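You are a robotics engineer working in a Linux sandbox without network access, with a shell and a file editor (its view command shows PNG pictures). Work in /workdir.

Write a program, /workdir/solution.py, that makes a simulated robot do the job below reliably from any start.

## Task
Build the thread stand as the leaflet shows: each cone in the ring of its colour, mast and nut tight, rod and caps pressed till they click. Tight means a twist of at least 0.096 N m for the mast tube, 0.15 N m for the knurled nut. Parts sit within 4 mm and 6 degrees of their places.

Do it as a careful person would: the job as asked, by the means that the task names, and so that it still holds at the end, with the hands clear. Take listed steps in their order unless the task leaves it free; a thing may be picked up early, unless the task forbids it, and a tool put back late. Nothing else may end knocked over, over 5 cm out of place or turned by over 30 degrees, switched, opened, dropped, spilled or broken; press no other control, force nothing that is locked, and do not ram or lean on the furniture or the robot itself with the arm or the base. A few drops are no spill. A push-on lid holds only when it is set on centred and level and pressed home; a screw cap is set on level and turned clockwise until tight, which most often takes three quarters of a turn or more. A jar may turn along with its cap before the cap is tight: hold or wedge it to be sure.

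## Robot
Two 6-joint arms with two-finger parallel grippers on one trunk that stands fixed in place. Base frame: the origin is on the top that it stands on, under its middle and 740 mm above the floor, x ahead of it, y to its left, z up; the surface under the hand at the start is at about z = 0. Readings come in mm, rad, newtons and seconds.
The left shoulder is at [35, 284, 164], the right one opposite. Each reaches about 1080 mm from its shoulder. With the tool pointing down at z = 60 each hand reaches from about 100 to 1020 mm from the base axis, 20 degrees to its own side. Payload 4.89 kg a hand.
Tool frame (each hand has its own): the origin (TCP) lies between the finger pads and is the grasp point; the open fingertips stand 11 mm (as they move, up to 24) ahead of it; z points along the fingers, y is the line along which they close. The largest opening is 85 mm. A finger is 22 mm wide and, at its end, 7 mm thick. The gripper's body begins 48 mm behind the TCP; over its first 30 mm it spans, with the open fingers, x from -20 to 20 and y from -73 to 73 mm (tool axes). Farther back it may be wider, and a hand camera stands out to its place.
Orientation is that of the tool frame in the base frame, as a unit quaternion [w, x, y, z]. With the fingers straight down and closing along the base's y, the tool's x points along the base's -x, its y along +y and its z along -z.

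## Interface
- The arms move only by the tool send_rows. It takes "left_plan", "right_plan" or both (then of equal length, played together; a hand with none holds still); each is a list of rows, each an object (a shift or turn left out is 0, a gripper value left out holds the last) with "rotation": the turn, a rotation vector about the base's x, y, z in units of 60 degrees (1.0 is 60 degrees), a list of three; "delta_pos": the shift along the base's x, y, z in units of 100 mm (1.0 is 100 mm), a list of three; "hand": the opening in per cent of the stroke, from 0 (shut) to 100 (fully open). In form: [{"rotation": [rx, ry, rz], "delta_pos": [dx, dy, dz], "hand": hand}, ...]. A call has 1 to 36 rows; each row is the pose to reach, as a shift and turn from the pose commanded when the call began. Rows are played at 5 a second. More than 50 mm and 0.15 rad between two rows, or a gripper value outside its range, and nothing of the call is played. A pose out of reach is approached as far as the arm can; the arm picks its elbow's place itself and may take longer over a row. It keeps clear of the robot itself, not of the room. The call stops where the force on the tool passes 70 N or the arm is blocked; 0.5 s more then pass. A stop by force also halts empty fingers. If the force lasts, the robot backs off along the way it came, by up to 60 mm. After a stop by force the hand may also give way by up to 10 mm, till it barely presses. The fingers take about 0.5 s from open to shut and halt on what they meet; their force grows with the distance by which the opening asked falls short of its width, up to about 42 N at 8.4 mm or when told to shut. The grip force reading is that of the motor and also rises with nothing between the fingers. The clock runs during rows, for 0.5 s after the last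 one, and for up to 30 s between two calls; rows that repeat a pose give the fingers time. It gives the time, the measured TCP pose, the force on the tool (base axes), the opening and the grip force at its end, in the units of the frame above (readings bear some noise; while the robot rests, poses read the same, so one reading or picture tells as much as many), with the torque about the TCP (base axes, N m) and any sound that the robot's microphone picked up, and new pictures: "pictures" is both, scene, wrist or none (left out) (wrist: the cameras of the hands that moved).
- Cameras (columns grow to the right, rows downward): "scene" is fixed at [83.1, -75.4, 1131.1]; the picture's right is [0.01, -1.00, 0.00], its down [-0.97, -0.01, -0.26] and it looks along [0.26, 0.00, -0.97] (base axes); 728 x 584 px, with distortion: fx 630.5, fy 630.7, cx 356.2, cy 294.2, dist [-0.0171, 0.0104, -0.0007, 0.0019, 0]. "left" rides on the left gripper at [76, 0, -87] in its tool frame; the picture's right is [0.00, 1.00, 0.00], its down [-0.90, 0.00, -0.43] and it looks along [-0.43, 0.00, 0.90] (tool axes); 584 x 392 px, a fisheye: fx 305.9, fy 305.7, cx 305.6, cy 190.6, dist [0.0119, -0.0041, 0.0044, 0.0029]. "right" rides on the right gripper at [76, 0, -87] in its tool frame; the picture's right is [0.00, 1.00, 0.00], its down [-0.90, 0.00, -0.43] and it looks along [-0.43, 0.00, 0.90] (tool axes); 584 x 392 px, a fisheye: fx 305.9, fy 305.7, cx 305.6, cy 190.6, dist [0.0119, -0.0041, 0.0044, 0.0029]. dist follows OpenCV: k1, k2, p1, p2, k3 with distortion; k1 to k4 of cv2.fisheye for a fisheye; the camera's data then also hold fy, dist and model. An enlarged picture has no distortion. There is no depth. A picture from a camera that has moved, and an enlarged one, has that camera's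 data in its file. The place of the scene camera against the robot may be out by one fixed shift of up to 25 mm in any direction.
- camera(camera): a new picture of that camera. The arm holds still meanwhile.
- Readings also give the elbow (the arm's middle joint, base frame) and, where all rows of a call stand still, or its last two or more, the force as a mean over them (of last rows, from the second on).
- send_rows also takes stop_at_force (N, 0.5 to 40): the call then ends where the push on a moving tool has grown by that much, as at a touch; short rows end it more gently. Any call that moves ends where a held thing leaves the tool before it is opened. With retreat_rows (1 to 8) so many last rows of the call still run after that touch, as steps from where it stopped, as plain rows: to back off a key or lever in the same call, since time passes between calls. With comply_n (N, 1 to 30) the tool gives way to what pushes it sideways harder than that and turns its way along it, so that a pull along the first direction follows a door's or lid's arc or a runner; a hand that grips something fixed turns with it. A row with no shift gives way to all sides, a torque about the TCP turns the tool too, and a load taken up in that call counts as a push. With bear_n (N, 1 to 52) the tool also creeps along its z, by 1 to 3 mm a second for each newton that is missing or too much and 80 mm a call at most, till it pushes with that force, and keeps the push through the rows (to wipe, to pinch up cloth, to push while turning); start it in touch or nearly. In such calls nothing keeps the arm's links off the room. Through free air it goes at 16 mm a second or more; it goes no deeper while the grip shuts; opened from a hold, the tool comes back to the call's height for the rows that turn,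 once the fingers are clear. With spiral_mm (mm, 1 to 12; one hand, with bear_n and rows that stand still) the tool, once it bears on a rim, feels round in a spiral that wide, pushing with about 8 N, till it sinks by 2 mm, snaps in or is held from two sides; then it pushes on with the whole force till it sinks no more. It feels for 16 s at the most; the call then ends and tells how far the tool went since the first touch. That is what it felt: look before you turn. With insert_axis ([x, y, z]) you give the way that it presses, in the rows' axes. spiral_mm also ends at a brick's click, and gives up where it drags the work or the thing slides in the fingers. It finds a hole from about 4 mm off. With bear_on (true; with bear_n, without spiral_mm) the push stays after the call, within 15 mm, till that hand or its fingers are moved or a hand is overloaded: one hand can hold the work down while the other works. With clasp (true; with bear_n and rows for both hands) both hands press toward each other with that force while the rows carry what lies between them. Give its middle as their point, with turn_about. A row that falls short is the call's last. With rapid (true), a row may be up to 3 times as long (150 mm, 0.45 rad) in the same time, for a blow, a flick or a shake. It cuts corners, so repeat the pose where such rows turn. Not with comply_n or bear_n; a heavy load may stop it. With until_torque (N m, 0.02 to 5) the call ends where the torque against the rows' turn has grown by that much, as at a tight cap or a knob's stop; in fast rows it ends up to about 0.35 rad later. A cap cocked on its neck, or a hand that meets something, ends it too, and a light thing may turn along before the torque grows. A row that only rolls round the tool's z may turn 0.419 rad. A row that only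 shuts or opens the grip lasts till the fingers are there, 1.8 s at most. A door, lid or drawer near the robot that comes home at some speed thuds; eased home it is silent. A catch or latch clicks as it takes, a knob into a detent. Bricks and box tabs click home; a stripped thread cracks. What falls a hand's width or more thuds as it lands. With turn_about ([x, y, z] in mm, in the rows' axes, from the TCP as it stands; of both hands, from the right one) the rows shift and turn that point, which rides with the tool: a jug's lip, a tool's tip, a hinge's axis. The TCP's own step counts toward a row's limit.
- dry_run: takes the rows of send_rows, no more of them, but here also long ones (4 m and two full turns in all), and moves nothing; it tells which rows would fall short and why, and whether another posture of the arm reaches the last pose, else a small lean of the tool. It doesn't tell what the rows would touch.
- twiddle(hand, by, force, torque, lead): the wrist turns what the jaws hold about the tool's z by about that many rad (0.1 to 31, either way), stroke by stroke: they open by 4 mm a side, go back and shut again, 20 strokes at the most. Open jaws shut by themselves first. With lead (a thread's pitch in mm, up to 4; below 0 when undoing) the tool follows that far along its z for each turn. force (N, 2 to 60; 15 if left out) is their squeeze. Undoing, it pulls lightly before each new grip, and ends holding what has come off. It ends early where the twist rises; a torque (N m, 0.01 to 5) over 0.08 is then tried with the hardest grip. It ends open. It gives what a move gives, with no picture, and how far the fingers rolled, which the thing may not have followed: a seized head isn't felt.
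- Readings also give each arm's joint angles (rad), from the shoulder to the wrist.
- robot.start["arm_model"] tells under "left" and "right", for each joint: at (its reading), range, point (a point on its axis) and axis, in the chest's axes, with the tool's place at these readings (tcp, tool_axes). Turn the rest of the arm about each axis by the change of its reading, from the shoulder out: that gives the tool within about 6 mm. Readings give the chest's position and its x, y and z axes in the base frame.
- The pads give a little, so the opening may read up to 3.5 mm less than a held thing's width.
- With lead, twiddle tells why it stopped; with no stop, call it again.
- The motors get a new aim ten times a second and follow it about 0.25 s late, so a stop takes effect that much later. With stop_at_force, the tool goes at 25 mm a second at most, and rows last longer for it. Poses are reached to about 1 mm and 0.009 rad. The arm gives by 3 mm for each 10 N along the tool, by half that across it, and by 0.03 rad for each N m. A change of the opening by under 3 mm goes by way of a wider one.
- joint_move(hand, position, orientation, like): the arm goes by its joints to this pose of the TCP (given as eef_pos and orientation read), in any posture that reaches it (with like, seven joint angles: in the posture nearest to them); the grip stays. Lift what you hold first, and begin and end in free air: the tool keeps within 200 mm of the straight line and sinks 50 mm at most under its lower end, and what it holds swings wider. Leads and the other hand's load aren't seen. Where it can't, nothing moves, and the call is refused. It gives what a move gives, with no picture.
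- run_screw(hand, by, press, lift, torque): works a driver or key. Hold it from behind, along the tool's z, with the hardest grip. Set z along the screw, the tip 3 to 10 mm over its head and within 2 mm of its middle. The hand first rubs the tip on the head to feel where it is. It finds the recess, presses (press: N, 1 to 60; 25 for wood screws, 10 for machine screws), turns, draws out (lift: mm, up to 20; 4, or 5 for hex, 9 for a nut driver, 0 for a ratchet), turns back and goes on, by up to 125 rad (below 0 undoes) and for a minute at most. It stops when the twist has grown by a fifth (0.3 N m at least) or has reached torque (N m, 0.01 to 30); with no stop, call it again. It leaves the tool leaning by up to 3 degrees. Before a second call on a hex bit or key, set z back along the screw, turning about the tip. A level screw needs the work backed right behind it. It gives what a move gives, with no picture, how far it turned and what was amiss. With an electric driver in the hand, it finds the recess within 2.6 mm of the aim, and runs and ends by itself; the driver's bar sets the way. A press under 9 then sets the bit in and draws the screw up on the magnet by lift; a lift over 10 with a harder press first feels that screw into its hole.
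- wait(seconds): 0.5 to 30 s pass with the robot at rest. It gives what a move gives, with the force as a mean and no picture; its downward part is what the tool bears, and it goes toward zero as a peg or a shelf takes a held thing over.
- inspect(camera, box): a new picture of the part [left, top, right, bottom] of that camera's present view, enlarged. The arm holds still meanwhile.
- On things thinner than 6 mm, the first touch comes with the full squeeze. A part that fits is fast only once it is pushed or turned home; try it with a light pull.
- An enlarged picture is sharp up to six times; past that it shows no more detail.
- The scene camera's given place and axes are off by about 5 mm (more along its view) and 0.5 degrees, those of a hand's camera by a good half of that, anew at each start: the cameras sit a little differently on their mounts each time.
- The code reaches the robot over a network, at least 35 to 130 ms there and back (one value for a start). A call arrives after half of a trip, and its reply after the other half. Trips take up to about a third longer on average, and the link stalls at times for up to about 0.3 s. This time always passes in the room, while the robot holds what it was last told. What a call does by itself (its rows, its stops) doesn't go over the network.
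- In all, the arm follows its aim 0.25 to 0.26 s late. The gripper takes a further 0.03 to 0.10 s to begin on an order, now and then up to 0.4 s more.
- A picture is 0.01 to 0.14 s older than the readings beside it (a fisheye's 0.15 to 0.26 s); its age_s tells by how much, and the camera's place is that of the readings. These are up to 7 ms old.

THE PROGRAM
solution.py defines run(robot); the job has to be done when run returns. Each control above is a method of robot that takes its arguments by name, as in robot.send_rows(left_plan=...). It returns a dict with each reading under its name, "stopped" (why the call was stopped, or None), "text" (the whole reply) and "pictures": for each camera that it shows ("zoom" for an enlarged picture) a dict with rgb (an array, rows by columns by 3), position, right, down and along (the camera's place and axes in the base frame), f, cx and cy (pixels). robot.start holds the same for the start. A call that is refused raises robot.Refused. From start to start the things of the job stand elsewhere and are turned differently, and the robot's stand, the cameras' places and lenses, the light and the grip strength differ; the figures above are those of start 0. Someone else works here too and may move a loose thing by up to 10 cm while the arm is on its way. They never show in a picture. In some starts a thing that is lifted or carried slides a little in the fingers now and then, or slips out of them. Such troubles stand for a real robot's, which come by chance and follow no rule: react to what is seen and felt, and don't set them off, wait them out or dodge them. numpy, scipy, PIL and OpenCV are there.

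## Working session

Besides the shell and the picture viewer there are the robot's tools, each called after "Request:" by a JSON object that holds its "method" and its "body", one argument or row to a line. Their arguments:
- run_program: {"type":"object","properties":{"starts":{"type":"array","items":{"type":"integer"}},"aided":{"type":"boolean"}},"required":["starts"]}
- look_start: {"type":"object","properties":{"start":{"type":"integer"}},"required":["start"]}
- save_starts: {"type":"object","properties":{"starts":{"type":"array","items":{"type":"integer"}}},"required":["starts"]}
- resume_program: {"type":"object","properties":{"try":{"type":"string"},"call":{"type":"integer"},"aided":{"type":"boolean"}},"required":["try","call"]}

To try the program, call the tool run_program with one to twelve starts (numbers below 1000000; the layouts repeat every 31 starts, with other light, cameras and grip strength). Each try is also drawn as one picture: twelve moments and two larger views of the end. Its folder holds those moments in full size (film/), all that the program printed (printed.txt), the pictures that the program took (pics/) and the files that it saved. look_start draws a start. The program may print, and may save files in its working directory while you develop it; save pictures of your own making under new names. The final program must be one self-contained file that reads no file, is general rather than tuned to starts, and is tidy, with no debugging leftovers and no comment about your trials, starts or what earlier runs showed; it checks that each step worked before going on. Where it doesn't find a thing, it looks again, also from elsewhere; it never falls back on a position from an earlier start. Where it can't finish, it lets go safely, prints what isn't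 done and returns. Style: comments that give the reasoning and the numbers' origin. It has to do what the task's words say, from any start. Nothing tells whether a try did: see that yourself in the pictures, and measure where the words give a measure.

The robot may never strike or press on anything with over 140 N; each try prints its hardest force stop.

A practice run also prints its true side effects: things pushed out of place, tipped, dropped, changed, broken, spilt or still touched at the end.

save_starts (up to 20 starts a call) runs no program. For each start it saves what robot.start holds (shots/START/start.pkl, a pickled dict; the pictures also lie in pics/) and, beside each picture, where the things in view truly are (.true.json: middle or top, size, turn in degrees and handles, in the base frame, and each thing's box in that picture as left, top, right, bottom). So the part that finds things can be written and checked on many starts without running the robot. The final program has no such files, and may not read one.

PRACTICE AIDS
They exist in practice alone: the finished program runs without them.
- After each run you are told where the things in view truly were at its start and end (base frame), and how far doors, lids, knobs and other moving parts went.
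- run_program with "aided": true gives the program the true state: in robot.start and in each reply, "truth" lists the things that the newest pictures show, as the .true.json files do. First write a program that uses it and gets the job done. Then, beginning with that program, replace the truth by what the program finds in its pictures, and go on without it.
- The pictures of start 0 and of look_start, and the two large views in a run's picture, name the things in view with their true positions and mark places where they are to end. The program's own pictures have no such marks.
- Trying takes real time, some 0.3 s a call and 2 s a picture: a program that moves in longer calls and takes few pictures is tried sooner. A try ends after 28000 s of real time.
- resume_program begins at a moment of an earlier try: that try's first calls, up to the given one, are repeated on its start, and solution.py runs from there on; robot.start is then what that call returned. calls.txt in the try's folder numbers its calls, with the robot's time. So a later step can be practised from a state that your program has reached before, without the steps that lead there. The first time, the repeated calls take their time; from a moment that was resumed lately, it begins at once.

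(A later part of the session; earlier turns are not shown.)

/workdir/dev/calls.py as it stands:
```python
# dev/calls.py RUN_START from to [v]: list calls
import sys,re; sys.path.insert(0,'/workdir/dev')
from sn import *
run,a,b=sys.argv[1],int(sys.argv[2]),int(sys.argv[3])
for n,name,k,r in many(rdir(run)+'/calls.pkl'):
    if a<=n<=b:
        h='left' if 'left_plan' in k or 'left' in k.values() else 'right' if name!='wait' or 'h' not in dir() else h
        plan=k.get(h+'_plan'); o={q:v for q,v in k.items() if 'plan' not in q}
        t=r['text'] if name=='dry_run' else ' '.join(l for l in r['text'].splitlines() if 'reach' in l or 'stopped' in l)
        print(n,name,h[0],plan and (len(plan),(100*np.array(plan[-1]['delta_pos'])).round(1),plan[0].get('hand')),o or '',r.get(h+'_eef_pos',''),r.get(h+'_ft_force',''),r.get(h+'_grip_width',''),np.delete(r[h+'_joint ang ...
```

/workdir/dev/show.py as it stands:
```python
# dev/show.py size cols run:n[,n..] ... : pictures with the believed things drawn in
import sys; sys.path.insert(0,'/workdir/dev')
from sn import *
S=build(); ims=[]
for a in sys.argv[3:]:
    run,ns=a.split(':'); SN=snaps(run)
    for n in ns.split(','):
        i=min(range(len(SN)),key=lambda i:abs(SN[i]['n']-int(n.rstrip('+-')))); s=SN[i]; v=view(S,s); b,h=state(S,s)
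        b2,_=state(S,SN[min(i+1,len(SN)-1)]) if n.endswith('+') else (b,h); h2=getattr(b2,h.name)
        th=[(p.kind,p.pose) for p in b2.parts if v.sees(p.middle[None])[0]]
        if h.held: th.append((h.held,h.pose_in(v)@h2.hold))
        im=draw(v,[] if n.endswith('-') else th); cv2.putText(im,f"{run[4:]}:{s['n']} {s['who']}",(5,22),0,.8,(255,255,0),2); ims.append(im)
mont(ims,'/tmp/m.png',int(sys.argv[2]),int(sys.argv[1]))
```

```bash
cd /workdir; python3 dev/calls.py 030_157 795 850; python3 dev/show.py 400 4 030_157:805,808,810,812,814,818,820,822,825,830,840,841
```

```text
795 send_rows r (1, array([0., 0., 0.]), 34.94117647058823)  [346.9, 187.5, 159.1] [0.2, -0.1, -0.8] 29.8  
796 send_rows r (3, array([ 0.4,  0.2, 50. ]), None)  [348.1, 187.0, 206.5] [-0.3, -0.3, -1.1] 29.8  
797 dry_run r (4, array([-0.2, -2.4, 79.7]), None)      every row is in reach
798 send_rows r (4, array([-0.2, -2.4, 79.7]), 100.0)  [349.1, 184.8, 286.4] [0.1, 0.6, 0.6] 84.9  
799 wait r None {'seconds': 0.5} [349.2, 184.9, 286.2] [-0.5, -0.1, 0.1] 85.3  
800 inspect r None {'camera': 'right', 'box': [159, 0, 349, 149]}     
801 dry_run r (11, array([  98.7, -401. ,   -3.6]), None)      every row is in reach
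802 send_rows r (11, array([  98.7, -401. ,   -3.6]), 100.0)  [447.1, -216.3, 282.7] [1.1, 0.7, 0.1] 85.3  
803 wait r None {'seconds': 0.5} [447.3, -216.0, 282.8] [-0.7, 0.4, -1.0] 85.3  
804 wait r None {'seconds': 0.5} [447.3, -216.0, 282.8] [-0.1, -0.6, -1.1] 85.3  
805 inspect r None {'camera': 'right', 'box': [192, 15, 411, 227]}     
806 dry_run r (4, array([ 20.5,  21.2, -91.3]), None)      every row is in reach
807 send_rows r (4, array([ 20.5,  21.2, -91.3]), 30.235294117647058)  [467.7, -194.9, 191.3] [0.7, 0.2, 0.7] 25.7  
808 wait r None {'seconds': 0.5} [467.6, -195.0, 191.7] [-0.9, 0.2, 0.3] 25.7  
809 wait r None {'seconds': 0.5} [467.7, -195.0, 191.6] [-0.6, 1.2, -0.1] 25.7  
810 inspect r None {'camera': 'right', 'box': [263, 122, 332, 222]}     
811 dry_run r (3, array([-0.6, -0.8,  2.3]), None)      every row is in reach
812 send_rows r (3, array([-0.6, -0.8,  2.3]), 30.235294117647058)  [466.9, -195.9, 193.8] [0.4, -0.9, 0.5] 25.7  
813 dry_run r (7, array([  0.2,   0.4, -61.2]), None)      every row is in reach
814 send_rows r (13, array([  0.2,   0.4, -60. ]), None) {'stop_at_force': 8} [467.5, -195.6, 134.4] [-0.3, -0.1, 0.0] 25.7  
815 send_rows r (1, array([0., 0., 0.]), 1.0000000000000002)  [467.4, -195.6, 133.5] [0.0, 0.6, -0.1] 5.5  
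816 send_rows r (1, array([0., 0., 0.]), 0.0)  [467.4, -195.6, 133.5] [-0.3, 0.6, -0.1] 5.5  
817 dry_run r (5, array([  0. ,   0. , 107.3]), None)      every row is in reach
818 send_rows r (6, array([  0. ,   0. , 107.3]), None)  [467.1, -195.8, 241.6] [-0.7, -0.6, -0.1] 5.5  
819 dry_run r (13, array([-60.6, 388.4,  68.9]), None)      every row is in reach
820 send_rows r (13, array([-60.6, 388.4,  68.9]), None)  [406.5, 193.2, 309.5] [0.8, -0.7, -0.1] 5.5  
821 wait r None {'seconds': 0.5} [406.7, 193.0, 309.6] [-0.9, -0.6, -0.4] 5.5  
822 wait r None {'seconds': 0.5} [406.7, 193.0, 309.6] [0.2, 0.0, 0.1] 5.5  
823 inspect r None {'camera': 'right', 'box': [258, 148, 333, 292]}     
824 inspect r None {'camera': 'right', 'box': [187, 107, 398, 364]}     
825 inspect r None {'camera': 'right', 'box': [252, 212, 334, 333]}     
826 inspect r None {'camera': 'right', 'box': [214, 0, 385, 159]}     
827 dry_run r (20, array([ 41.5, -75.2, -18.8]), None)      every row is in reach
828 send_rows r (20, array([ 41.5, -75.2, -18.8]), None)  [448.2, 117.6, 291.4] [1.3, -0.6, -1.2] 5.5  
829 wait r None {'seconds': 0.5} [448.1, 117.7, 291.4] [1.0, 1.2, -0.7] 5.5  
830 inspect r None {'camera': 'right', 'box': [253, 213, 333, 335]}     
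831 inspect r None {'camera': 'right', 'box': [207, 237, 387, 392]}     
832 dry_run r (12, array([-31.5, -24.2, 278.6]), None)      every row is in reach
833 send_rows r (12, array([-31.5, -24.2, 278.6]), None)  [416.8, 93.6, 570.0] [-0.2, -0.3, -0.1] 5.5  
834 wait r None {'seconds': 0.5} [416.6, 93.4, 570.1] [0.4, 0.7, -0.3] 5.5  
835 wait r None {'seconds': 0.5} [416.6, 93.4, 570.1] [-0.2, 0.6, -0.7] 5.5  
836 inspect r None {'camera': 'right', 'box': [197, 8, 413, 222]}     
837 dry_run r (11, array([  22.6,   11.5, -279.1]), None)      every row is in reach
838 send_rows r (11, array([  22.6,   11.5, -279.1]), None)  [438.7, 104.9, 290.7] [0.5, 1.2, -0.1] 5.5  
839 wait r None {'seconds': 0.5} [438.7, 104.8, 290.7] [-0.3, 0.1, -0.2] 5.5  
840 inspect r None {'camera': 'right', 'box': [252, 210, 334, 334]}     
841 inspect r None {'camera': 'right', 'box': [206, 238, 383, 392]}     
842 inspect r None {'camera': 'right', 'box': [270, 251, 323, 300]}     
843 send_rows r (2, array([-28.5,  34.4,   0. ]), None)  [410.8, 139.2, 291.6] [1.0, 0.0, 0.1] 5.5  
844 send_rows r (1, array([  3.5,   2.9, -13.5]), None)  [414.5, 142.2, 276.9] [0.2, 0.1, 0.0] 5.5  
845 wait r None {'seconds': 0.5} [414.5, 142.2, 277.0] [0.0, -0.4, 0.0] 5.5  
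846 send_rows r (6, array([ -0.2,   0. , -17.9]), None) {'stop_at_force': 4} [413.6, 142.8, 259.0] [-0.3, 0.0, -0.5] 5.5  
847 send_rows r (2, array([-3.5, -2.9, 31.5]), None)  [409.7, 139.4, 291.1] [0.1, -0.9, 0.0] 5.5  
848 dry_run r (3, array([ 27.9, -35.3,   0.4]), None)      every row is in reach
849 send_rows r (3, array([ 27.9, -35.3,   0.4]), None)  [437.9, 103.8, 291.3] [-1.1, 1.2, -0.3] 5.5  
850 wait r None {'seconds': 0.5} [437.9, 104.0, 291.2] [-0.6, 0.2, 0.5] 5.5  
```

View /tmp/m.png

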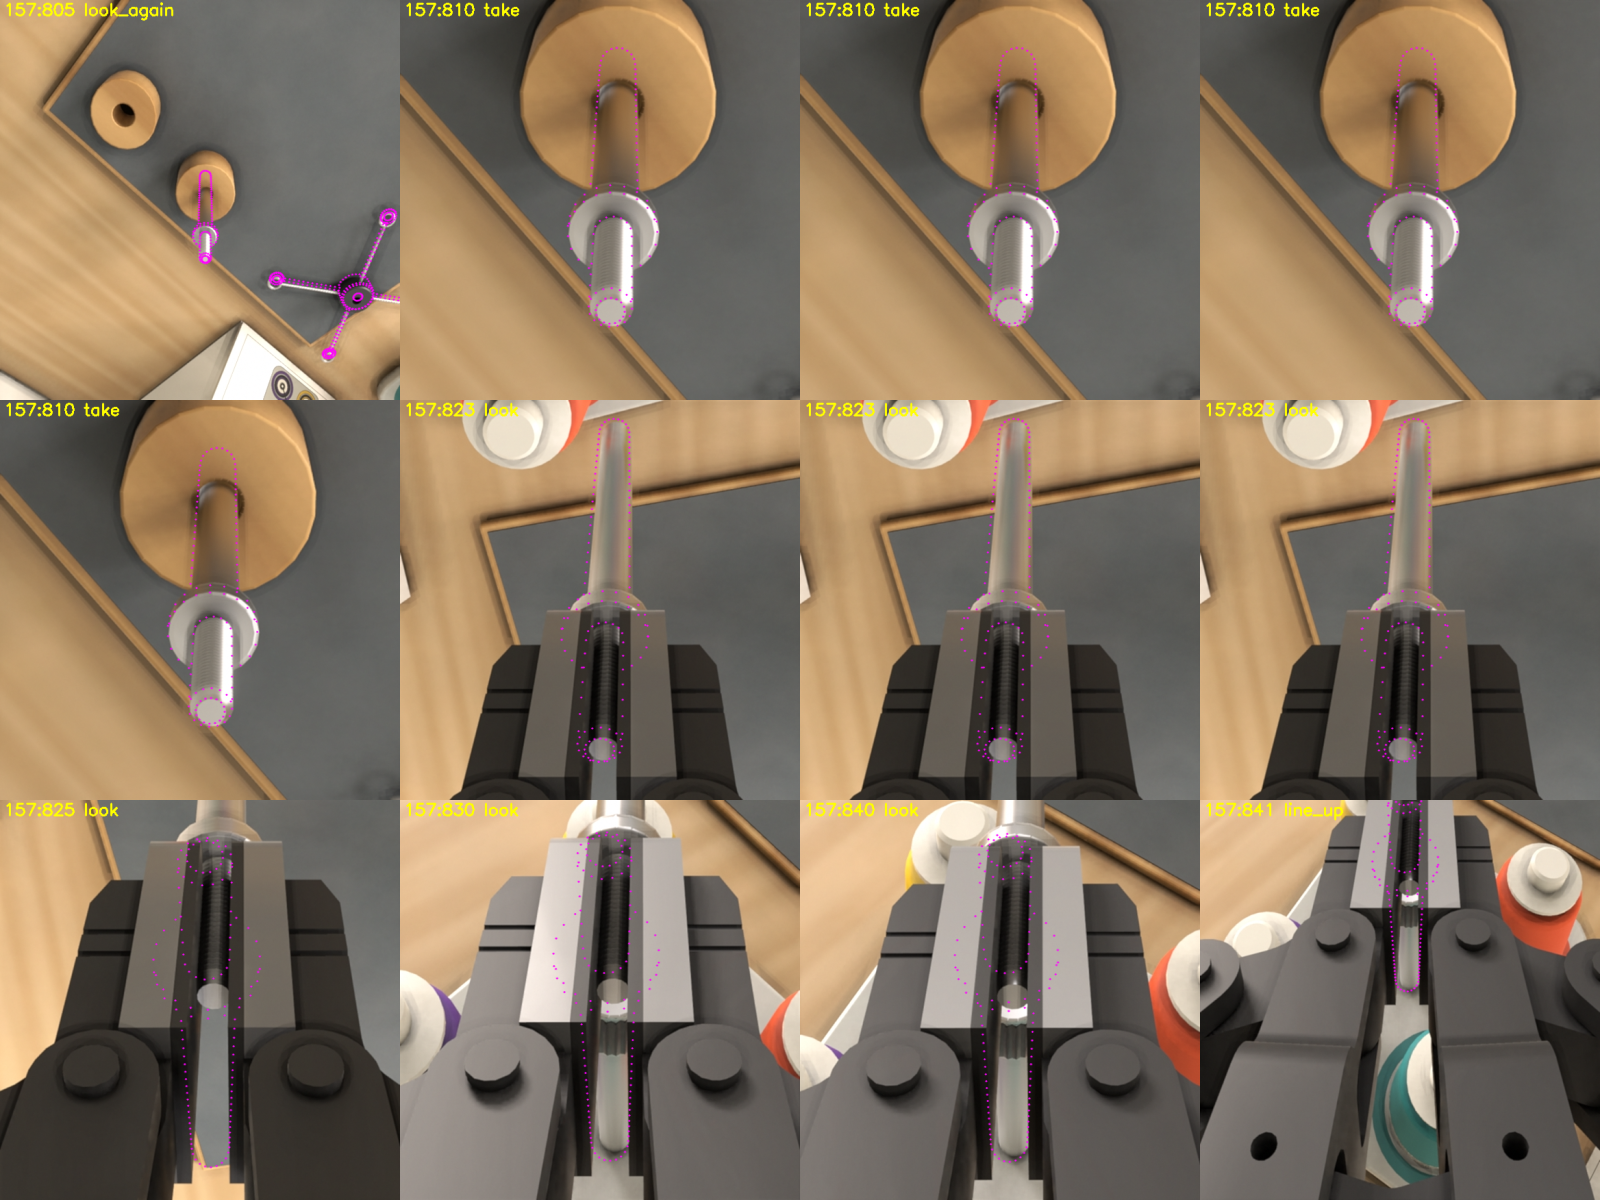

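```bash
cd /workdir; cat dev/show.py; cat dev/sn.py; cat dev/p/p9_dev.py
```

```text
# dev/show.py size cols run:n[,n..] ... : pictures with the believed things drawn in
import sys; sys.path.insert(0,'/workdir/dev')
from sn import *
S=build(); ims=[]
for a in sys.argv[3:]:
    run,ns=a.split(':'); SN=snaps(run)
    for n in ns.split(','):
        i=min(range(len(SN)),key=lambda i:abs(SN[i]['n']-int(n.rstrip('+-')))); s=SN[i]; v=view(S,s); b,h=state(S,s)
        b2,_=state(S,SN[min(i+1,len(SN)-1)]) if n.endswith('+') else (b,h); h2=getattr(b2,h.name)
        th=[(p.kind,p.pose) for p in b2.parts if v.sees(p.middle[None])[0]]
        if h.held: th.append((h.held,h.pose_in(v)@h2.hold))
        im=draw(v,[] if n.endswith('-') else th); cv2.putText(im,f"{run[4:]}:{s['n']} {s['who']}",(5,22),0,.8,(255,255,0),2); ims.append(im)
mont(ims,'/tmp/m.png',int(sys.argv[2]),int(sys.argv[1]))
# snapshots of whole-program runs: snaps(S,run) -> list of dicts with .view ; state(S,run,snap) -> Builder at that moment
import sys; sys.path.insert(0,'/workdir/dev')
from ds import *
def many(f):
    f=open(f,'rb'); o=[]
    while True:
        try: o.append(pickle.load(f))
        except Exception: return o
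def rdir(run): return run if run.startswith('/') else '/workdir/runs/'+run.replace('_','_start')
def snaps(run):
    o=many(rdir(run)+'/snaps.pkl')
    fs=sorted((f for f in glob.glob(rdir(run)+'/pics/*.png') if '/000_' not in f),key=lambda f:int(f.split('/')[-1].split('_')[0]))
    for s,f in zip(o,fs): s['file']=f; s['run']=run; s['who']=[b for b in s['by'] if b not in('look_at','<listcomp>')][-1]
    return o
def kinds(S): return {k.name:k for k in S.ORDER}
def view(S,s):
    v=S.View.__new__(S.View); v.__dict__.update(s['view']); v.file=s['file']
    v.rgb=cv2.imread(v.file)[...,::-1].copy(); return v
def trays(s): return s['bench'].get('trays',s['bench']['middle']+np.array([[0,290,8],[0,-290,8]]))
def state(S,s):
    class R:
        start=pickle.load(open(rdir(s['run'])+'/start.pkl','rb'))
        class Refused(Exception): pass
    b=S.Builder(R); K=kinds(S); b.left.readings.update(s['readings'])
    for h in b.hands: h.__dict__.update(s['hands'][h.name]); h.held=h.held and K[h.held]
    if s['bench']: b.bench=S.Bench(trays(s))
    if s['stand']: b.bench.stand=S.Stand(s['stand'][0]); b.stand.colours=s['stand'][1]; b.stand.on_pins=[(K[k],p) for k,p in s['stand'][2]]
    b.parts=[S.Part(K[k],p,m) for k,p,m in s['parts']]; b.to_do=[K[k] for k in s['to_do']] if 'to_do' in s else S.ORDER[s['done']:]
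    return b,getattr(b,s['hand'])
def at(S,run,n):
    s=[s for s in snaps(run) if s['n']==n][0]; return (s,view(S,s),*state(S,s))
def draw(v,things,crop=None,k=1):
    im=cv2.resize(v.rgb,None,fx=k,fy=k,interpolation=cv2.INTER_CUBIC)
    for shape,pose in things:
        for p in (v.project(shape.edges(v,pose).points)+.5)*k-.5: cv2.circle(im,tuple(int(round(x*8)) for x in p),7,(255,0,255),-1,cv2.LINE_AA,3)
    if crop is not None:
        px=v.project(crop)*k; lo=np.maximum(px.min(0),0).astype(int); hi=px.max(0).astype(int); im=im[lo[1]:hi[1],lo[0]:hi[0]]
    return im
def P(p): return f'{p.kind.name}{p.middle.round().astype(int).tolist()} t{np.degrees(np.arccos(min(1,p.pose[2,2]))):.0f} m{p.merit:.2f}'


# ======================= development hooks (not part of the final program) =======================
import sys as _sys, pickle as _pickle, time as _time, traceback as _tb
_run = run
_MAX_SETBACKS, _MAX_WALL = 25, 4800
_G = {'n': 0, 't': 0.0, 'truth': None, 'b': None}


def _log(*a):
    print(f"[{_G['n']} {_G['t']:.0f}s]", *a)


def _r(x, d=1):
    return np.round(np.asarray(x, float), d).tolist()


class _Rec:
    def __init__(self, robot):
        self._robot, self.start, self.Refused = robot, robot.start, robot.Refused
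        self._f = open('calls.pkl', 'wb')

    def __getattr__(self, name):
        def call(**k):
            _G['n'] += 1
            reply = getattr(self._robot, name)(**k)
            _G['t'] = reply.get('time', _G['t']) or _G['t']
            if name in ('camera', 'inspect'):
                _G['truth'] = reply.get('truth')
            if reply.get('heard'):
                _log('HEARD', reply['heard'], 'Fz', reply['left_ft_force'][2], reply['right_ft_force'][2])
            if reply.get('stopped') and 'stop_at_force' not in k:
                _log('STOPPED', name, reply['stopped'][:150])
            if name == 'twiddle':
                h = k['hand']
                _log('twiddle', {q: reply.get(q) for q in ('fingers rolled', 'strokes')}, 'z', reply[h + '_eef_pos'][2], 'M', reply[h + '_moment'])
            _pickle.dump((_G['n'], name, k, {q: v for q, v in reply.items() if q not in ('pictures', 'truth')}), self._f)
            self._f.flush()
            return reply
        return call


def _wrap(owner, name, after):
    inner = owner[name] if isinstance(owner, dict) else getattr(owner, name)

    def outer(*a, **k):
        pre = _G['b'] and {h.name: h.hold for h in _G['b'].hands}, _G['b'] and _G['b'].stand and _G['b'].stand.pose
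        t0 = _time.process_time()
        result = inner(*a, **k)
        _G['pre'] = pre
        try:
            text = after(result, *a, **k)
        except Exception:
            text = 'LOGERR ' + _tb.format_exc()[-200:]
        if text is not None:
            cpu = _time.process_time() - t0
            _log(name, text, f'(cpu {cpu:.0f})' if cpu > 4 else '')
        return result
    if isinstance(owner, dict):
        owner[name] = outer
    else:
        setattr(owner, name, outer)


def _tilt(pose):
    return round(float(np.degrees(np.arccos(np.clip(pose[2, 2], -1, 1)))))


def _p(part):
    return part and f'{part.kind.name}{_r(part.middle, 0)} t{_tilt(part.pose)} m{part.merit:.2f}'.replace('.0,', ',').replace('.0]', ']')


def _snap(view, hand, points=None):
    b = _G['b']
    _pickle.dump(dict(n=_G['n'], hand=hand.name, by=[f.name for f in _tb.extract_stack() if f.name not in ('outer', '_snap')][-3:],
                      view={k: v for k, v in view.__dict__.items() if k != 'rgb'}, readings=dict(hand.readings, pictures=None),
                      hands={h.name: dict(aim=h.aim, correction=h.correction, calibrated=h.calibrated, held=h.held and h.held.name, hold=h.hold, width=h.width, mount=h.mount) for h in b.hands},
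                      bench=b.bench and dict(middle=b.bench.middle, trays=b.bench.trays), stand=b.stand and (b.stand.pose, b.stand.colours, [(k.name, p) for k, p in b.stand.on_pins]),
                      parts=[(p.kind.name, p.pose, p.merit) for p in b.parts], truth=_G['truth'], to_do=[k.name for k in b.to_do]), _G['f'])
    _G['f'].flush()


_LAYOUTS = {0: (367.0, -70.0, -90.0), 1: (402.0, -149.0, -177.0), 2: (402.0, 148.0, -80.0), 3: (402.0, 142.0, -97.0), 4: (379.0, -157.0, -10.0), 5: (393.0, 58.0, -83.0), 6: (223.0, 24.0, -179.0), 7: (335.0, -14.0, -92.0), 8: (336.0, 63.0, -90.0), 9: (284.0, -74.0, 78.0), 10: (427.0, -160.0, -91.0), 11: (327.0, 121.0, -175.0), 12: (356.0, 47.0, 169.0), 13: (401.0, 42.0, -84.0), 14: (374.0, 118.0, -93.0), 15: (341.0, 121.0, -91.0), 16: (400.0, 123.0, -101.0), 17: (383.0, 131.0, -145.0), 18: (376.0, 46.0, -95.0), 19: (267.0, -67.0, -161.0), 20: (368.0, -176.0, -91.0), 21: (392.0, -171.0, -87.0), 22: (380.0, -145.0, -94.0), 23: (239.0, 16.0, -98.0), 24: (347.0, -63.0, -89.0), 25: (418.0, -73.0, -6.0), 26: (384.0, 13.0, -97.0), 27: (333.0, -177.0, 171.0), 28: (268.0, 190.0, -90.0), 29: (331.0, 38.0, -93.0), 30: (367.0, 142.0, -97.0)}
_TESTS = {}


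def _inject(robot):
    base = [t for t in robot.start.get('truth') or [] if t['name'] == 'thread stand base']
    layout = base and [n for n, v in _LAYOUTS.items() if v == (*base[0]['centre'][:2], base[0]['yaw'])]
    tests = list(_TESTS.get(layout[0], [])) if layout else []
    _log('layout', layout, 'tests', tests)
    play, askew, rng = Hand.play, Builder.askew, np.random.default_rng(int(robot.start['left_eef_pos'][0]))

    def played(h, poses, opening=None, **k):
        word = h.held and h.held.name.split()[-1]
        if word in tests and _sys._getframe(1).f_code.co_name == 'travel' and len(poses) > 5 and (
                word not in ('pad', 'holder', 'cap', 'cone') or rng.random() < 0.4):
            tests.remove(word)
            count = int(rng.integers(3, min(len(poses), 11)))
            rows = h._rows(poses[:count])
            rows[-2]['hand'] = float(min(100, 100 * (h.width + 22) / WIDEST))
            h._call('send_rows', **{h.name + '_plan': rows})
            h.aim = poses[count - 1]
            _log('TEST DROP', word, _r(h.foot))
            return play(h, h.aim[None], 0)
        return play(h, poses, opening, **k)
    Hand.play = played
    skew = sum(t for t in tests if not isinstance(t, str))
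    lower = Builder.lower

    def lowered(b, h):
        lower(b, h)
        if h.held is GUIDE and skew:
            _log('TEST SKEW', skew)
            h.line(turned_about(h.aim, h.foot, about(2, np.radians(skew))))
    Builder.lower = lowered
    screw = Builder.screw

    def screwed(b, h):
        kind = h.held
        ok = screw(b, h)
        if ok and 'probe' in tests:
            def read():
                r = h._call('wait', seconds=1.5)
                return r[h.name + '_moment'][2], h.joints[5], _r(h.force)
            free = read()
            h.set_opening(0)
            start, base = h.aim, read()
            _log('PROBE', kind.name, 'free', free, 'gripped', base)
            for k in range(1, 14):
                h.line(turned_about(start, start[:3, 3], rotation(start[:3, 2] * 0.012 * k)))
                now = read()
                _log('PROBE cmd', round(0.012 * k, 3), 'roll', round(now[1] - base[1], 3), 'M', round(now[0] - free[0], 3), now[2])
                if abs(now[0] - free[0]) > 0.22:
                    break
            h.set_opening(h.width + 12)
        return ok
    Builder.screw = screwed


def run(robot):
    _sys.stdout = open('out.txt', 'w', buffering=1)
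    _G['f'] = open('snaps.pkl', 'wb')
    _pickle.dump(robot.start, open('start.pkl', 'wb'))
    g = globals()
    _inject(robot)
    _wrap(Builder, '__init__', lambda r, b, *a: _G.update(b=b))
    _wrap(Hand, 'picture', _snap)
    _wrap(g, 'fit_base', lambda r, v, p, *a, **k: f'{len(v)}v s{r[1]:.2f} d{_r(r[0][:3, 3] - p[:3, 3])}' + (f' at {_r(r[0][:3, 3])} corr {_r(k["calibrate"].correction * [1, 1, 1, 57, 57, 57])}' if k.get('calibrate') else ''))
    _wrap(g, 'find_bench', lambda r, *a: str(r and _r(r.trays)))
    _wrap(g, 'best_fit', lambda r, *a, **k: _G.update(merit=r.merit))
    _wrap(Scout, 'take_in', lambda r, *a, **k: '; '.join(map(_p, r)))
    _wrap(Scout, 'search', lambda r, b, *a, **k: 'missing ' + str([q.name for q in dict.fromkeys(ORDER) if b.missing(q)]))
    _wrap(Scout, 'pin_down', lambda r, b, p, *a: f'{_p(r)} d{_r(r.middle - p.middle)}')
    _wrap(Scout, 'measure_hold', lambda r, b, h: f"m{_G['merit']:.2f} foot{_r(h.hold[:3, 3])} d{_r(h.hold[:3, 3] - _G['pre'][0][h.name][:3, 3])} axis{_r(57.3 * h.hold[:2, 2])}")
    for _n in ('plan_grasp', 'plan_makeshift'):
      _wrap(Handler, _n, lambda r, b, p, *a: str(r and f'{p.kind.name} {r.hand.name} c{r.cost:.0f} lean{180 - _tilt(r.pose)} open{r.opening:.0f} direct={r.direct}' + ' MAKESHIFT' * r.makeshift))
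    _wrap(Handler, 'close_on', lambda r, b, h, p, pose, *a: f'{p.kind.name} w{h.width:.1f} off{_r(h.pose[:3, 3] - pose[:3, 3])} F{_r(h.force)}')
    _wrap(Handler, 'set_down', lambda r, b, h: _p(b.parts[-1]))
    _wrap(Builder, 'measure_pin', lambda r, b, h, place: f'place {place} d{_r(r - b.stand.at(place, SEATS[h.held].pin)[:3, 3])}')
    _wrap(Hand, 'line', lambda r, h, goal, **k: f"F{k['stop_at_force']} {'touch' if r else 'free'} short{_r(h.pose[:3, 3] - goal[:3, 3])} F{_r(h.force)}" + (f' foot z{h.foot[2]:.1f} w{h.opening:.1f}' if h.held else '') if 'stop_at_force' in k else None)
    _wrap(Builder, 'peck', lambda r, b, h, tool, *a: f'{h.held.name} {r} foot-top{_r(h.pose[:3, 3] - tool[:3, 3])}')
    _wrap(Builder, 'press', lambda r, b, h: str(r))
    _wrap(Hand, 'may_play', lambda r, *a: None if r else 'REFUSED')
    _wrap(Builder, 'screw', lambda r, *a: str(r))
    _wrap(Builder, 'inspect_seat', lambda r, b, h, kind, place: f"{_p(r)} m{_G['merit']:.2f}" + (f' d{_r(r.pose[:3, 3] - b.stand.at(place, SEATS[kind].home)[:3, 3])} yaw{57.3 * turn_of(r.pose[:3, :3] @ b.stand.pose[:3, :3].T)[2]:.1f}' if r else ''))
    t0 = _time.time()
    _recover = Builder.recover

    def recover(b):
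        _G['sb'] = _G.get('sb', 0) + 1
        if _G['sb'] > _MAX_SETBACKS or _time.time() - t0 > _MAX_WALL:
            raise RuntimeError('dev limit')
        _recover(b)
    Builder.recover = recover
    try:
        _run(_Rec(robot))
    except Exception:
        _log('CRASH', _tb.format_exc())
    _log(f'END wall {_time.time() - t0:.0f} cpu {_time.process_time():.0f}')
```

```bash
cd /workdir; cat dev/p/p3a_view.py dev/p/p3b_fit.py; grep -n "def best_fit" -A32 dev/p/p4_find.py
```

```text
# --------------------------------------------------------------------- pictures

def level_grid(middle, half, cell, z):
    xs, ys = [centre + np.arange(-reach, reach + cell / 2, cell) for centre, reach in zip(middle, half)]
    return np.stack(np.broadcast_arrays(xs[:, None], ys, float(z)), -1)


class View:
    """One picture of a hand camera, with the camera's place and what the arms hide."""

    def __init__(self, picture, correction, balls):
        self.rgb = np.asarray(picture['rgb'], np.uint8)
        self.size = np.array(self.rgb.shape[1::-1])
        self.focal = np.array([picture['f'], picture.get('fy', picture['f'])], float)
        self.centre = np.array([picture['cx'], picture['cy']], float)
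        self.fisheye = list(picture['dist']) if picture.get('model') == 'fisheye' else None
        axes = np.array([picture['right'], picture['down'], picture['along']], float).T
        self.given = frame(picture['position'], rotation(turn_of(axes)))
        self.balls = balls
        self.correct(correction)

    def correct(self, correction):
        """Apply the mount's error: a shift and a turn in the camera's own axes."""
        pose = self.given @ frame(correction[:3], rotation(correction[3:]))
        self.eye, self.axes = pose[:3, 3], pose[:3, :3]

    def _bend(self, angle):
        return np.polyval(self.fisheye[::-1] + [1], angle ** 2)

    def project(self, points):
        local = (np.asarray(points, float) - self.eye) @ self.axes
        if self.fisheye is None:
            return self.centre + self.focal * local[..., :2] / np.maximum(local[..., 2:], 1)
        angle = np.arctan2(norm(local[..., :2]), local[..., 2])
        return self.centre + self.focal * unit(local[..., :2]) * (angle * self._bend(angle))[..., None]

    def rays(self, pixels):
        flat = (np.asarray(pixels, float) - self.centre) / self.focal
        if self.fisheye is not None:
            angle = norm(flat)
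            for _ in range(3):
                angle = norm(flat) / self._bend(angle)
            flat = unit(flat) * np.tan(angle)[..., None]
        return unit(np.concatenate([flat, np.ones_like(flat[..., :1])], -1)) @ self.axes.T

    def on_level(self, pixels, z):
        """Where the pixels' rays meet the level z."""
        rays = self.rays(pixels)
        return self.eye + rays * (z - self.eye[2]) / np.minimum(rays[..., 2:], -1e-3)

    def scale(self, point):
        """Pixels per mm at a point."""
        return self.focal[0] / norm(point - self.eye)

    def sees(self, points, border=3):
        pixels = self.project(points)
        inside = ((pixels > border) & (pixels < self.size - 1 - border)).all(-1)
        inside[inside] = ~behind(self.balls, self.eye, points[inside])
        return inside

    def sample(self, pixels):
        """Colours between the pixels."""
        pixels = np.clip(pixels, 0, self.size - 1.001)
        x, y = np.moveaxis(pixels.astype(int), -1, 0)
        across, down = np.moveaxis(pixels % 1, -1, 0)[..., None].astype(np.float32)
        upper, lower = [(1 - across) * self.rgb[row, x] + across * self.rgb[row, x + 1] for row in (y, y + 1)]
        return (1 - down) * upper + down * lower

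    def colours(self, points):
        return self.sample(self.project(points))

    def plan(self, middle, half, cell, z):
        """The level z as a map, rows along x and columns along y: its points, their colours, which are in sight."""
        grid = level_grid(middle, half, cell, z)
        every = max(1, int(8 / cell))
        seen = cv2.resize(self.sees(grid[::every, ::every]).astype(np.float32), grid.shape[1::-1])
        return grid, self.colours(grid), seen > 0.99


# ------------------------------------------------------ fitting shapes to pictures

# Weights of log red, green and blue that set each colour off from the wood and
# the grey trays. Differences of logs do not depend on exposure or colour cast.
TELLING = {'white': (-0.5, 0, 1.5), 'black': (0, -1, 0), 'red': (1, -1, 0), 'teal': (-1, 1, 0),
           'purple': (0.5, -1.5, 1), 'yellow': (0, 1, -1)}


def log_colours(rgb):
    return np.log(np.asarray(rgb, np.float32) + 12)  # the offset tames the grain in the dark


def likeness(rgb, colour):
    """Grows with the likeness to a colour; for 'ring', to any strong colour."""
    if colour == 'ring':
        return np.minimum(norm(np.diff(log_colours(rgb))), 0.7)
    return log_colours(rgb) @ np.float32(TELLING[colour])


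def colour_name(rgb):
    """Name a colour by its red-green and yellow-blue balance; wood lies near (0.2, 0.35)."""
    red, green, blue = log_colours(rgb)
    reddish, yellowish = red - green, green - blue
    if reddish < -0.3:
        return 'teal'
    if yellowish < -0.22 and reddish > 0.1:
        return 'purple'
    if reddish > 0.42 and yellowish < 1.15 * reddish:
        return 'red'
    if yellowish > 0.42 + 0.9 * max(reddish, 0):
        return 'yellow'
    return 'wood' if reddish + yellowish > 0.4 else 'grey'


def edge_peaks(view, edges, reach, colour=None):
    """Places (mm along the normals) and contrasts of the picture's edges near the model's.

    With a colour, only edges at which that colour ends as in the model count.
    """
    spacing = max(0.5 / view.scale(edges.points[0]), reach / 12)
    count = int(reach / spacing) + 5
    offsets = np.arange(-count, count + 1) * spacing
    pixels = view.project(edges.points)
    steps = view.project(edges.points + edges.normals) - pixels
    colours = view.sample(pixels[:, None] + offsets[:, None] * steps[:, None])
    if colour:
        contrast = -4 * ndimage.gaussian_filter1d(likeness(colours, colour) * edges.paint[:, None], 1.6, 1, order=1)
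    else:
        slopes = ndimage.gaussian_filter1d(colours, 1.6, 1, order=1)
        contrast = 4 * norm(slopes) / norm(colours.mean(1) + 30)[:, None]
    before, here, after = contrast[:, :-2], contrast[:, 1:-1], contrast[:, 2:]
    peak = (here > before) & (here >= after) & (here > 0)
    between = peak * (after - before) / np.maximum(4 * here - 2 * before - 2 * after, 1e-9)
    return offsets[1:-1] + spacing * between, here * peak


def fit(shape, views, pose, reaches, prior, doubt, colour=None, calibrate=None, solids=()):
    """Move a pose until the shape's edges lie on those of the pictures.

    Edges are sought within each of the `reaches` in turn. The pose is drawn
    towards `prior`; `doubt` gives that pose's uncertainty along and about its
    own axes. The girth is left a little free, or 0.1 mm of error in it would pass for
    some mm of distance. With `calibrate`, a hand's camera correction is fitted as well.
    """
    firmness = 1 / np.r_[doubt, shape.girth_doubt, [5.0] * 3, [0.01] * 3][:13 if calibrate else 7]
    for reach in reaches:
        middle, axes, batches = carry(pose, shape.middle)[0], prior[:3, :3], []
        for view in views:
            edges = shape.edges(view, pose)
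            whole = edges.lengths[edges.paint != 0].sum() if colour else edges.lengths.sum()
            edges = pick_edges(edges, view.sees(edges.points) & ((edges.paint != 0) | (not colour))
                               & ~hidden_by(solids, view.eye, edges.points))
            if len(edges.points) < 4:
                continue
            swelling = ((edges.points - middle) @ pose[:3, :2] * (edges.normals @ pose[:3, :2])).sum(1)
            slopes = [edges.normals @ axes, np.cross(edges.points - middle, edges.normals) @ axes, swelling[:, None]]
            if calibrate:
                slopes += [-edges.normals @ view.axes, np.cross(view.eye - edges.points, edges.normals) @ view.axes]
            places, contrasts = edge_peaks(view, edges, reach, colour)
            # Errors of neighbouring samples go together: a picture counts as 40 measurements.
            noise = 0.08 + 0.3 / view.scale(middle) + reach / 25
            strengths = contrasts ** 2 / (contrasts ** 2 + (0.3 if colour else 0.1) ** 2)
            batches.append((np.hstack(slopes), places, strengths, 40 * edges.lengths / whole / noise ** 2, noise))
        astray = np.r_[(middle - carry(prior, shape.middle)[0]) @ axes, turn_of(pose[:3, :3] @ axes.T) @ axes,
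                       0, calibrate.correction if calibrate else []]
        step = np.zeros(len(firmness))
        for width in reach * np.array([0.6, 0.45, 0.3]):
            normal, pull = np.diag(firmness ** 2), -firmness ** 2 * astray
            for slopes, places, strengths, weights, noise in batches:
                merits = strengths / (1 + ((places - (slopes @ step)[:, None]) / max(width, 2 * noise)) ** 2) ** 2
                best = np.arange(len(places)), merits.argmax(1)
                weighted = slopes.T * weights * merits[best]
                normal, pull = normal + weighted @ slopes, pull + weighted @ places[best]
            step = np.linalg.solve(normal, pull)
        pose = frame(middle + axes @ step[:3], rotation(axes @ step[3:6])) @ shifted(pose, -middle)
        if calibrate:
            calibrate.correction = calibrate.correction + step[7:]
            for view in views:
                view.correct(calibrate.correction)
    return pose


def hidden_by(solids, eye, points):
    """Which points lie behind one of the solids."""
    hidden = np.zeros(len(points), bool)
    for solid in solids:
        hidden |= solid.cuts(points + 3 * unit(eye - points), eye)
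    return hidden


def support(shape, view, pose, solids=()):
    """The share of the edges in sight that the picture bears out, and the share that is in sight."""
    edges = shape.edges(view, pose)
    weights = edges.lengths * np.where(edges.outer, 1, 0.3)
    seen = view.sees(edges.points) & ~hidden_by(solids, view.eye, edges.points)
    if seen.sum() < 4:
        return 0.0, 0.0
    slack = 0.35 + 0.7 / view.scale(edges.points[0])
    places, contrasts = edge_peaks(view, pick_edges(edges, seen), 2 * slack)
    found = (np.clip(contrasts / 0.04 - 0.6, 0, 1) * np.clip(1.5 - np.abs(places) / slack, 0, 1)).max(1)
    return weights[seen] @ found / weights[seen].sum(), weights[seen].sum() / weights.sum()


def outline_match(kind, view, pose):
    """The share of the coloured outline that lies within 2 mm of one in the picture."""
    edges = kind.edges(view, pose)
    edges = pick_edges(edges, (edges.paint != 0) & view.sees(edges.points))
    if len(edges.points) < 4:
        return 0.0
    places, contrasts = edge_peaks(view, edges, 4, kind.colour)
    return np.average((np.minimum(contrasts / 0.2, 1) * np.clip(1.5 - np.abs(places) / 2, 0, 1)).max(1),
                      weights=edges.lengths)


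217:def best_fit(kind, views, starts, doubt, solids=(), good=0.88):
218-    """Fit from one start after the other until the views bear the result out well."""
219-    best = Part(kind, starts[0], 0.0)
220-    for start in starts:
221-        # A cone's windings offer many false edges, so its coloured outline is sought first.
222-        pose = fit(kind, views, start, (7, 4) * (kind in CONES.values()), start, doubt, kind.colour, solids=solids)
223-        pose = close_fit(kind, views, pose, start, doubt, solids)
224-        supports = [support(kind, view, pose, solids)[0] for view in views]
225-        merit = (min(supports) + np.mean(supports)) / 2
226-        if merit > best.merit + 0.02:
227-            best = Part(kind, pose, merit)
228-        if best.merit > good:
229-            break
230-    return best
231-
232-
```

```bash
cd /workdir; cat dev/p/p5_hand.py; grep -n "def hand_balls" -B3 -A28 dev/p/p1_arm.py; grep -n "def fingertip" -A8 dev/p/p1_arm.py; cat dev/slips.py
```

```text
# ------------------------------------------------------------------ moving a hand

ROW_SHIFT, ROW_TURN = 48.0, 0.145  # just under the limits of one row


class Hand:
    """One arm: its readings, the pose last commanded, its camera and what it holds."""

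    def __init__(self, robot, name, readings, sounds):
        self.robot, self.name = robot, name
        self.readings, self.sounds = readings, sounds  # both shared with the other hand
        self.side = 1 if name == 'left' else -1
        self.other = None
        self.aim = self.pose
        self.correction = np.zeros(6)
        self.lens = robot.start['pictures'][name]
        self.mount = np.linalg.inv(self.pose) @ View(self.lens, self.correction, None).given
        self.calibrated = False
        self.held = None  # the kind of part in the fingers
        self.hold = None  # its pose in the tool frame
        self.width = 0.0  # the opening at which the fingers closed on it
        self.makeshift = None  # the tool's axes, if the part was gripped just as it lay
        self.slipped = None  # a part that has left the fingers, as it would stand right under them
        self.trail = []  # the corners of its last way through free air, backward
        self.at_rest = True

    @property
    def pose(self):
        w, x, y, z = self.readings[self.name + '_orientation']
        return frame(self.readings[self.name + '_eef_pos'], Rotation.from_quat([x, y, z, w]).as_matrix())

    @property
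    def joints(self):
        return np.delete(self.readings[self.name + '_joint angles'], 2)  # the third reading is a dummy

    @property
    def opening(self):
        return float(np.clip(self.readings[self.name + '_grip_width'], 0, WIDEST))

    @property
    def force(self):
        return np.array(self.readings[self.name + '_ft_force'], float)

    @property
    def load(self):
        return self.held and np.pad(carry(self.hold, self.held.sparse), ((0, 0), (0, 1)))

    @property
    def foot(self):
        """Where the held part's foot is."""
        return (self.pose @ self.hold)[:3, 3]

    def _call(self, control, **arguments):
        try:
            reply = getattr(self.robot, control)(**arguments)
        except self.robot.Refused as refusal:
            raise Trouble(f'{control} was refused ({refusal})') from None
        self.readings.update({key: value for key, value in reply.items() if key.startswith(('left_', 'right_'))})
        self.sounds += re.findall('snap|click|pop', str(reply.get('heard')))
        return reply

    def _rows(self, poses):
        turns = turn_of(poses[:, :3, :3] @ self.aim[:3, :3].T)
        for before, turn in zip(turns, turns[1:]):
            if norm(turn - before) > np.pi:  # past half a turn
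                turn *= 1 - 2 * np.pi / norm(turn)
        shifts = poses[:, :3, 3] - self.aim[:3, 3]
        return [{'rotation': (turn * 3 / np.pi).tolist(), 'delta_pos': (shift / 100).tolist()}
                for turn, shift in zip(turns, shifts)]

    def _check_grip(self):
        if self.held and self.opening < self.width / 2:
            self.slipped, self.held = Part(self.held, shifted(self.pose @ self.hold, -self.foot[2] * UP)), None
            raise Trouble(f'the {self.slipped.kind.name} slipped out of the fingers')

    def may_play(self, poses):
        """Ask the robot, which keeps clear of its own body by a model of its own."""
        rows = self._rows(poses)[::-(len(poses) // 37 + 1)][::-1]
        return 'fall short' not in self._call('dry_run', **{self.name + '_plan': rows[-36:]})['text']

    def play(self, poses, opening=None, **options):
        """Play one row for each pose. Returns why it stopped, or None."""
        self.at_rest = False
        while len(poses):
            rows = self._rows(poses[:36])
            # A call ends before its rotation vectors come near half a turn or drift apart.
            turns = np.array([[0, 0, 0]] + [row['rotation'] for row in rows]) * np.pi / 3
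            unfit = (norm(turns[1:]) > 2.9) | (norm(np.diff(turns, axis=0)) > 0.1499)
            rows = rows[:max(1, np.argmax(unfit))] if unfit.any() else rows
            if opening is not None:
                rows[0]['hand'] = float(np.clip(100 * opening / WIDEST, 0, 100))
            reply = self._call('send_rows', **{self.name + '_plan': rows}, **options)
            stopped = reply['stopped']
            self.aim = self._stopped_at(poses[:len(rows)], stopped) if stopped else poses[len(rows) - 1]
            if 'out of reach' in reply['text'] and not stopped:
                self.aim = self.pose
                raise Trouble(f'the {self.name} arm fell short of a pose')
            self._check_grip()
            if stopped:
                return stopped
            poses = poses[len(rows):]
        return None

    def rest(self):
        """Wait until the arm has stopped creeping; a picture is older than the pose that comes with it."""
        for _ in range(0 if self.at_rest else 5):
            before = self.pose[:3, 3]
            self._call('wait', seconds=0.5)
            self._check_grip()
            if norm(self.pose[:3, 3] - before) < 0.25:
                break
        if not self.at_rest and norm(self.force) < 3:
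            # The arm sticks up to 3 mm off its command, so one reading
            # only nudges the book-keeping of that command.
            far_off = norm(self.pose[:3, 3] - self.aim[:3, 3]) > 6
            self.aim = blend(self.aim, self.pose, [1.0 if far_off else 0.35])[0]
        self.at_rest = True

    def _stopped_at(self, poses, stopped):
        """After a stop the command lies on the rows' line or at the measured pose, as the reply says."""
        if "row's line" not in stopped:
            return self.pose
        corners = np.concatenate([self.aim[None], poses])
        line = np.concatenate([blend(a, b, np.linspace(0, 1, 25)) for a, b in zip(corners, corners[1:])])
        return line[np.argmin(norm(line[:, :3, 3] - self.pose[:3, 3]))]

    def line(self, goal, step=ROW_SHIFT, **options):
        """Go straight to a pose in rows of at most `step`."""
        count = max(1, norm(goal[:3, 3] - self.aim[:3, 3]) / step,
                    norm(turn_of(goal[:3, :3] @ self.aim[:3, :3].T)) / ROW_TURN)
        return self.play(blend(self.aim, goal, np.linspace(0, 1, int(np.ceil(count)) + 1)[1:]), **options)

    def shift(self, shift, **options):
        return self.line(shifted(self.aim, shift), **options)

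    def set_opening(self, opening):
        return self.play(self.aim[None], opening=opening)

    def twiddle(self, **options):
        reply = self._call('twiddle', hand=self.name, **options)
        self.aim, self.at_rest = self.pose, False
        return reply

    def view_from(self, pose):
        """The camera's geometry with the tool at a pose."""
        view = View(self.lens, self.correction, None)
        view.given = pose @ self.mount
        view.correct(self.correction)
        return view

    def picture(self, points=None):
        """A new picture: whole, or enlarged to just hold the points."""
        self.rest()
        if points is None:
            picture = self._call('camera', camera=self.name)['pictures'][self.name]
        else:
            view = self.view_from(self.pose)
            pixels = view.project(points)
            low = np.clip(pixels.min(0), 0, view.size - 40)
            high = np.clip(pixels.max(0), low + 40, view.size)
            box = [int(edge) for edge in (*low, *high)]
            picture = self._call('inspect', camera=self.name, box=box)['pictures']['zoom']
        balls = np.concatenate([arm_balls(hand.side, hand.pose, hand.opening) for hand in (self, self.other)])
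        return View(picture, self.correction, balls)

    def pose_in(self, view):
        """The tool's pose when the picture was taken; the camera's data have more digits than the readings."""
        return view.given @ np.linalg.inv(self.mount)


def joint_path(side, corners):
    """Closely spaced tool poses through the corner poses, each leg straight in the joints."""
    joints, reachable = joints_for(side, np.array(corners))
    if not reachable[1:].all():
        return None
    legs = [np.linspace(a, b, int(np.abs(b - a).max() / 0.012) + 2)[1:] for a, b in zip(joints, joints[1:])]
    return arm_links(side, np.concatenate([joints[:1]] + legs))[0]


def as_rows(path, step):
    """Thin a closely spaced path out to rows, with shorter ones at its two ends."""
    shifts = norm(np.diff(path[:, :3, 3], axis=0)) / step
    turns = norm(turn_of(path[1:, :3, :3] @ np.swapaxes(path[:-1, :3, :3], 1, 2))) / (0.9 * ROW_TURN)
    length = np.r_[0, np.cumsum(np.maximum(shifts, turns) + 1e-9)]
    weights = np.r_[0.5, np.ones(max(0, int(np.ceil(length[-1] - 1.3)))), 0.6, 0.2]
    places = np.interp(np.cumsum(weights) / weights.sum() * length[-1], length, np.arange(len(path)))
    starts = np.minimum(places.astype(int), len(path) - 2)
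    return np.array([blend(path[i], path[i + 1], [place - i])[0] for i, place in zip(starts, places)])


74-    return np.sqrt(57.15 ** 2 - (opening / 2 - 5.3) ** 2) - 32.4
75-
76-
77:def hand_balls(opening, load=None):
78-    """Rows of x, y, z, radius (tool frame): balls that fill the gripper, its camera and its load."""
79-    half, tip = opening / 2, fingertip(opening)
80-    finger = [(x, half + 3.5, tip - back, 3.5)
81-              for x in (-7.5, -2.5, 2.5, 7.5) for back in (3.5, 9, 14.5, 20, 27, 34)]
82-    finger += [(x, half + y, tip, 0) for x in (-11, 11) for y in (0, 7)]
83-    finger += [(x, half + y, tip - back, radius) for x in (-4, 4)
84-               for y, back, radius in ((7, 22, 7), (8, 31, 8), (10, 41, 10))]
85-    knuckle, hinge = np.array([half + 23, tip - 53]), np.array([52 + half / 6, -64 - half / 1.9])
86-    inner, root = np.array([half + 8, tip - 46]), np.array([13, -70])
87-    for part in np.linspace(0, 1, 4):
88-        finger += [(x, *(knuckle + part * (hinge - knuckle)), 11) for x in (-9, 9)]
89-        finger += [(x, *(inner + part * (root - inner)), 9) for x in (-12, 12)]
90-    finger = np.array(finger, float)
91-    body = [(x, y, -PALM - 12, 12) for x in (-9, 0, 9) for y in (-12, 0, 12)]
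92-    body += [(0, -22, -88, 27), (0, 22, -88, 27), (0, 0, -102, 39), (0, 0, -122, 39)]
93-    body += [(-38, y, -98, 19) for y in (-14, 14)]
94-    camera = [(81, 0, -98, 23), (62, 0, -110, 11), (47, 0, -118, 11)]
95-    return np.concatenate([finger, finger * [1, -1, 1, 1], body, camera] + [load] * (load is not None))
96-
97-
98-class Solid:
99-    """An obstacle: a box or cylinder, or a capsule if rounded."""
100-
101-    def __init__(self, pose, half, cylinder=False, rounding=0.0):
102-        self.pose, self.half = pose, np.array(half, float)
103-        self.cylinder, self.rounding = cylinder, rounding
104-
105-    @classmethod
72:def fingertip(opening):
73-    """How far the tips stand ahead of the TCP: 11 mm open, 24 shut, on a 57 mm link."""
74-    return np.sqrt(57.15 ** 2 - (opening / 2 - 5.3) ** 2) - 32.4
75-
76-
77-def hand_balls(opening, load=None):
78-    """Rows of x, y, z, radius (tool frame): balls that fill the gripper, its camera and its load."""
79-    half, tip = opening / 2, fingertip(opening)
80-    finger = [(x, half + 3.5, tip - back, 3.5)
import sys,re,glob,numpy as np,pickle
def many(f):
    f=open(f,'rb'); o=[]
    while True:
        try: o.append(pickle.load(f))
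        except Exception: return o
N=0
for d in sorted(sum((glob.glob(f'/workdir/runs/{r}_*') for r in sys.argv[1:]),[])):
    L=open(d+'/out.txt').read().splitlines(); calls=None
    for i,l in enumerate(L):
        m=re.match(r'\[(\d+) (\d+)s\] close_on (.*) w',l)
        if m: c0=m; N+=1
        m=re.match(r'\[(\d+) (\d+)s\] STOPPED.*row (\d+) \((\w+) hand\): the held thing left',l)
        if m:
            calls=calls or {c[0]:c for c in many(d+'/calls.pkl')}; h=m[4]
            a,b=calls[int(c0[1])],calls[int(m[1])]
            nxt=[x for x in L[i:] if 'pin_down '+c0[3] in x][:1]
            print(d.split('/')[-1].replace('start',''),c0[3],f'row {m[3]}/{len(b[2][h+"_plan"])}','from',np.round(a[3][h+'_eef_pos']).astype(int),'d',np.round(np.subtract(b[3][h+'_eef_pos'],a[3][h+'_eef_pos'])).astype(int),'dt %.1f'%(b[3]['time']-a[3]['time']),nxt and re.search(r'\[[-\d, ]+\] t\d+',nxt[0][12:])[0])
print(N,'grips')
```

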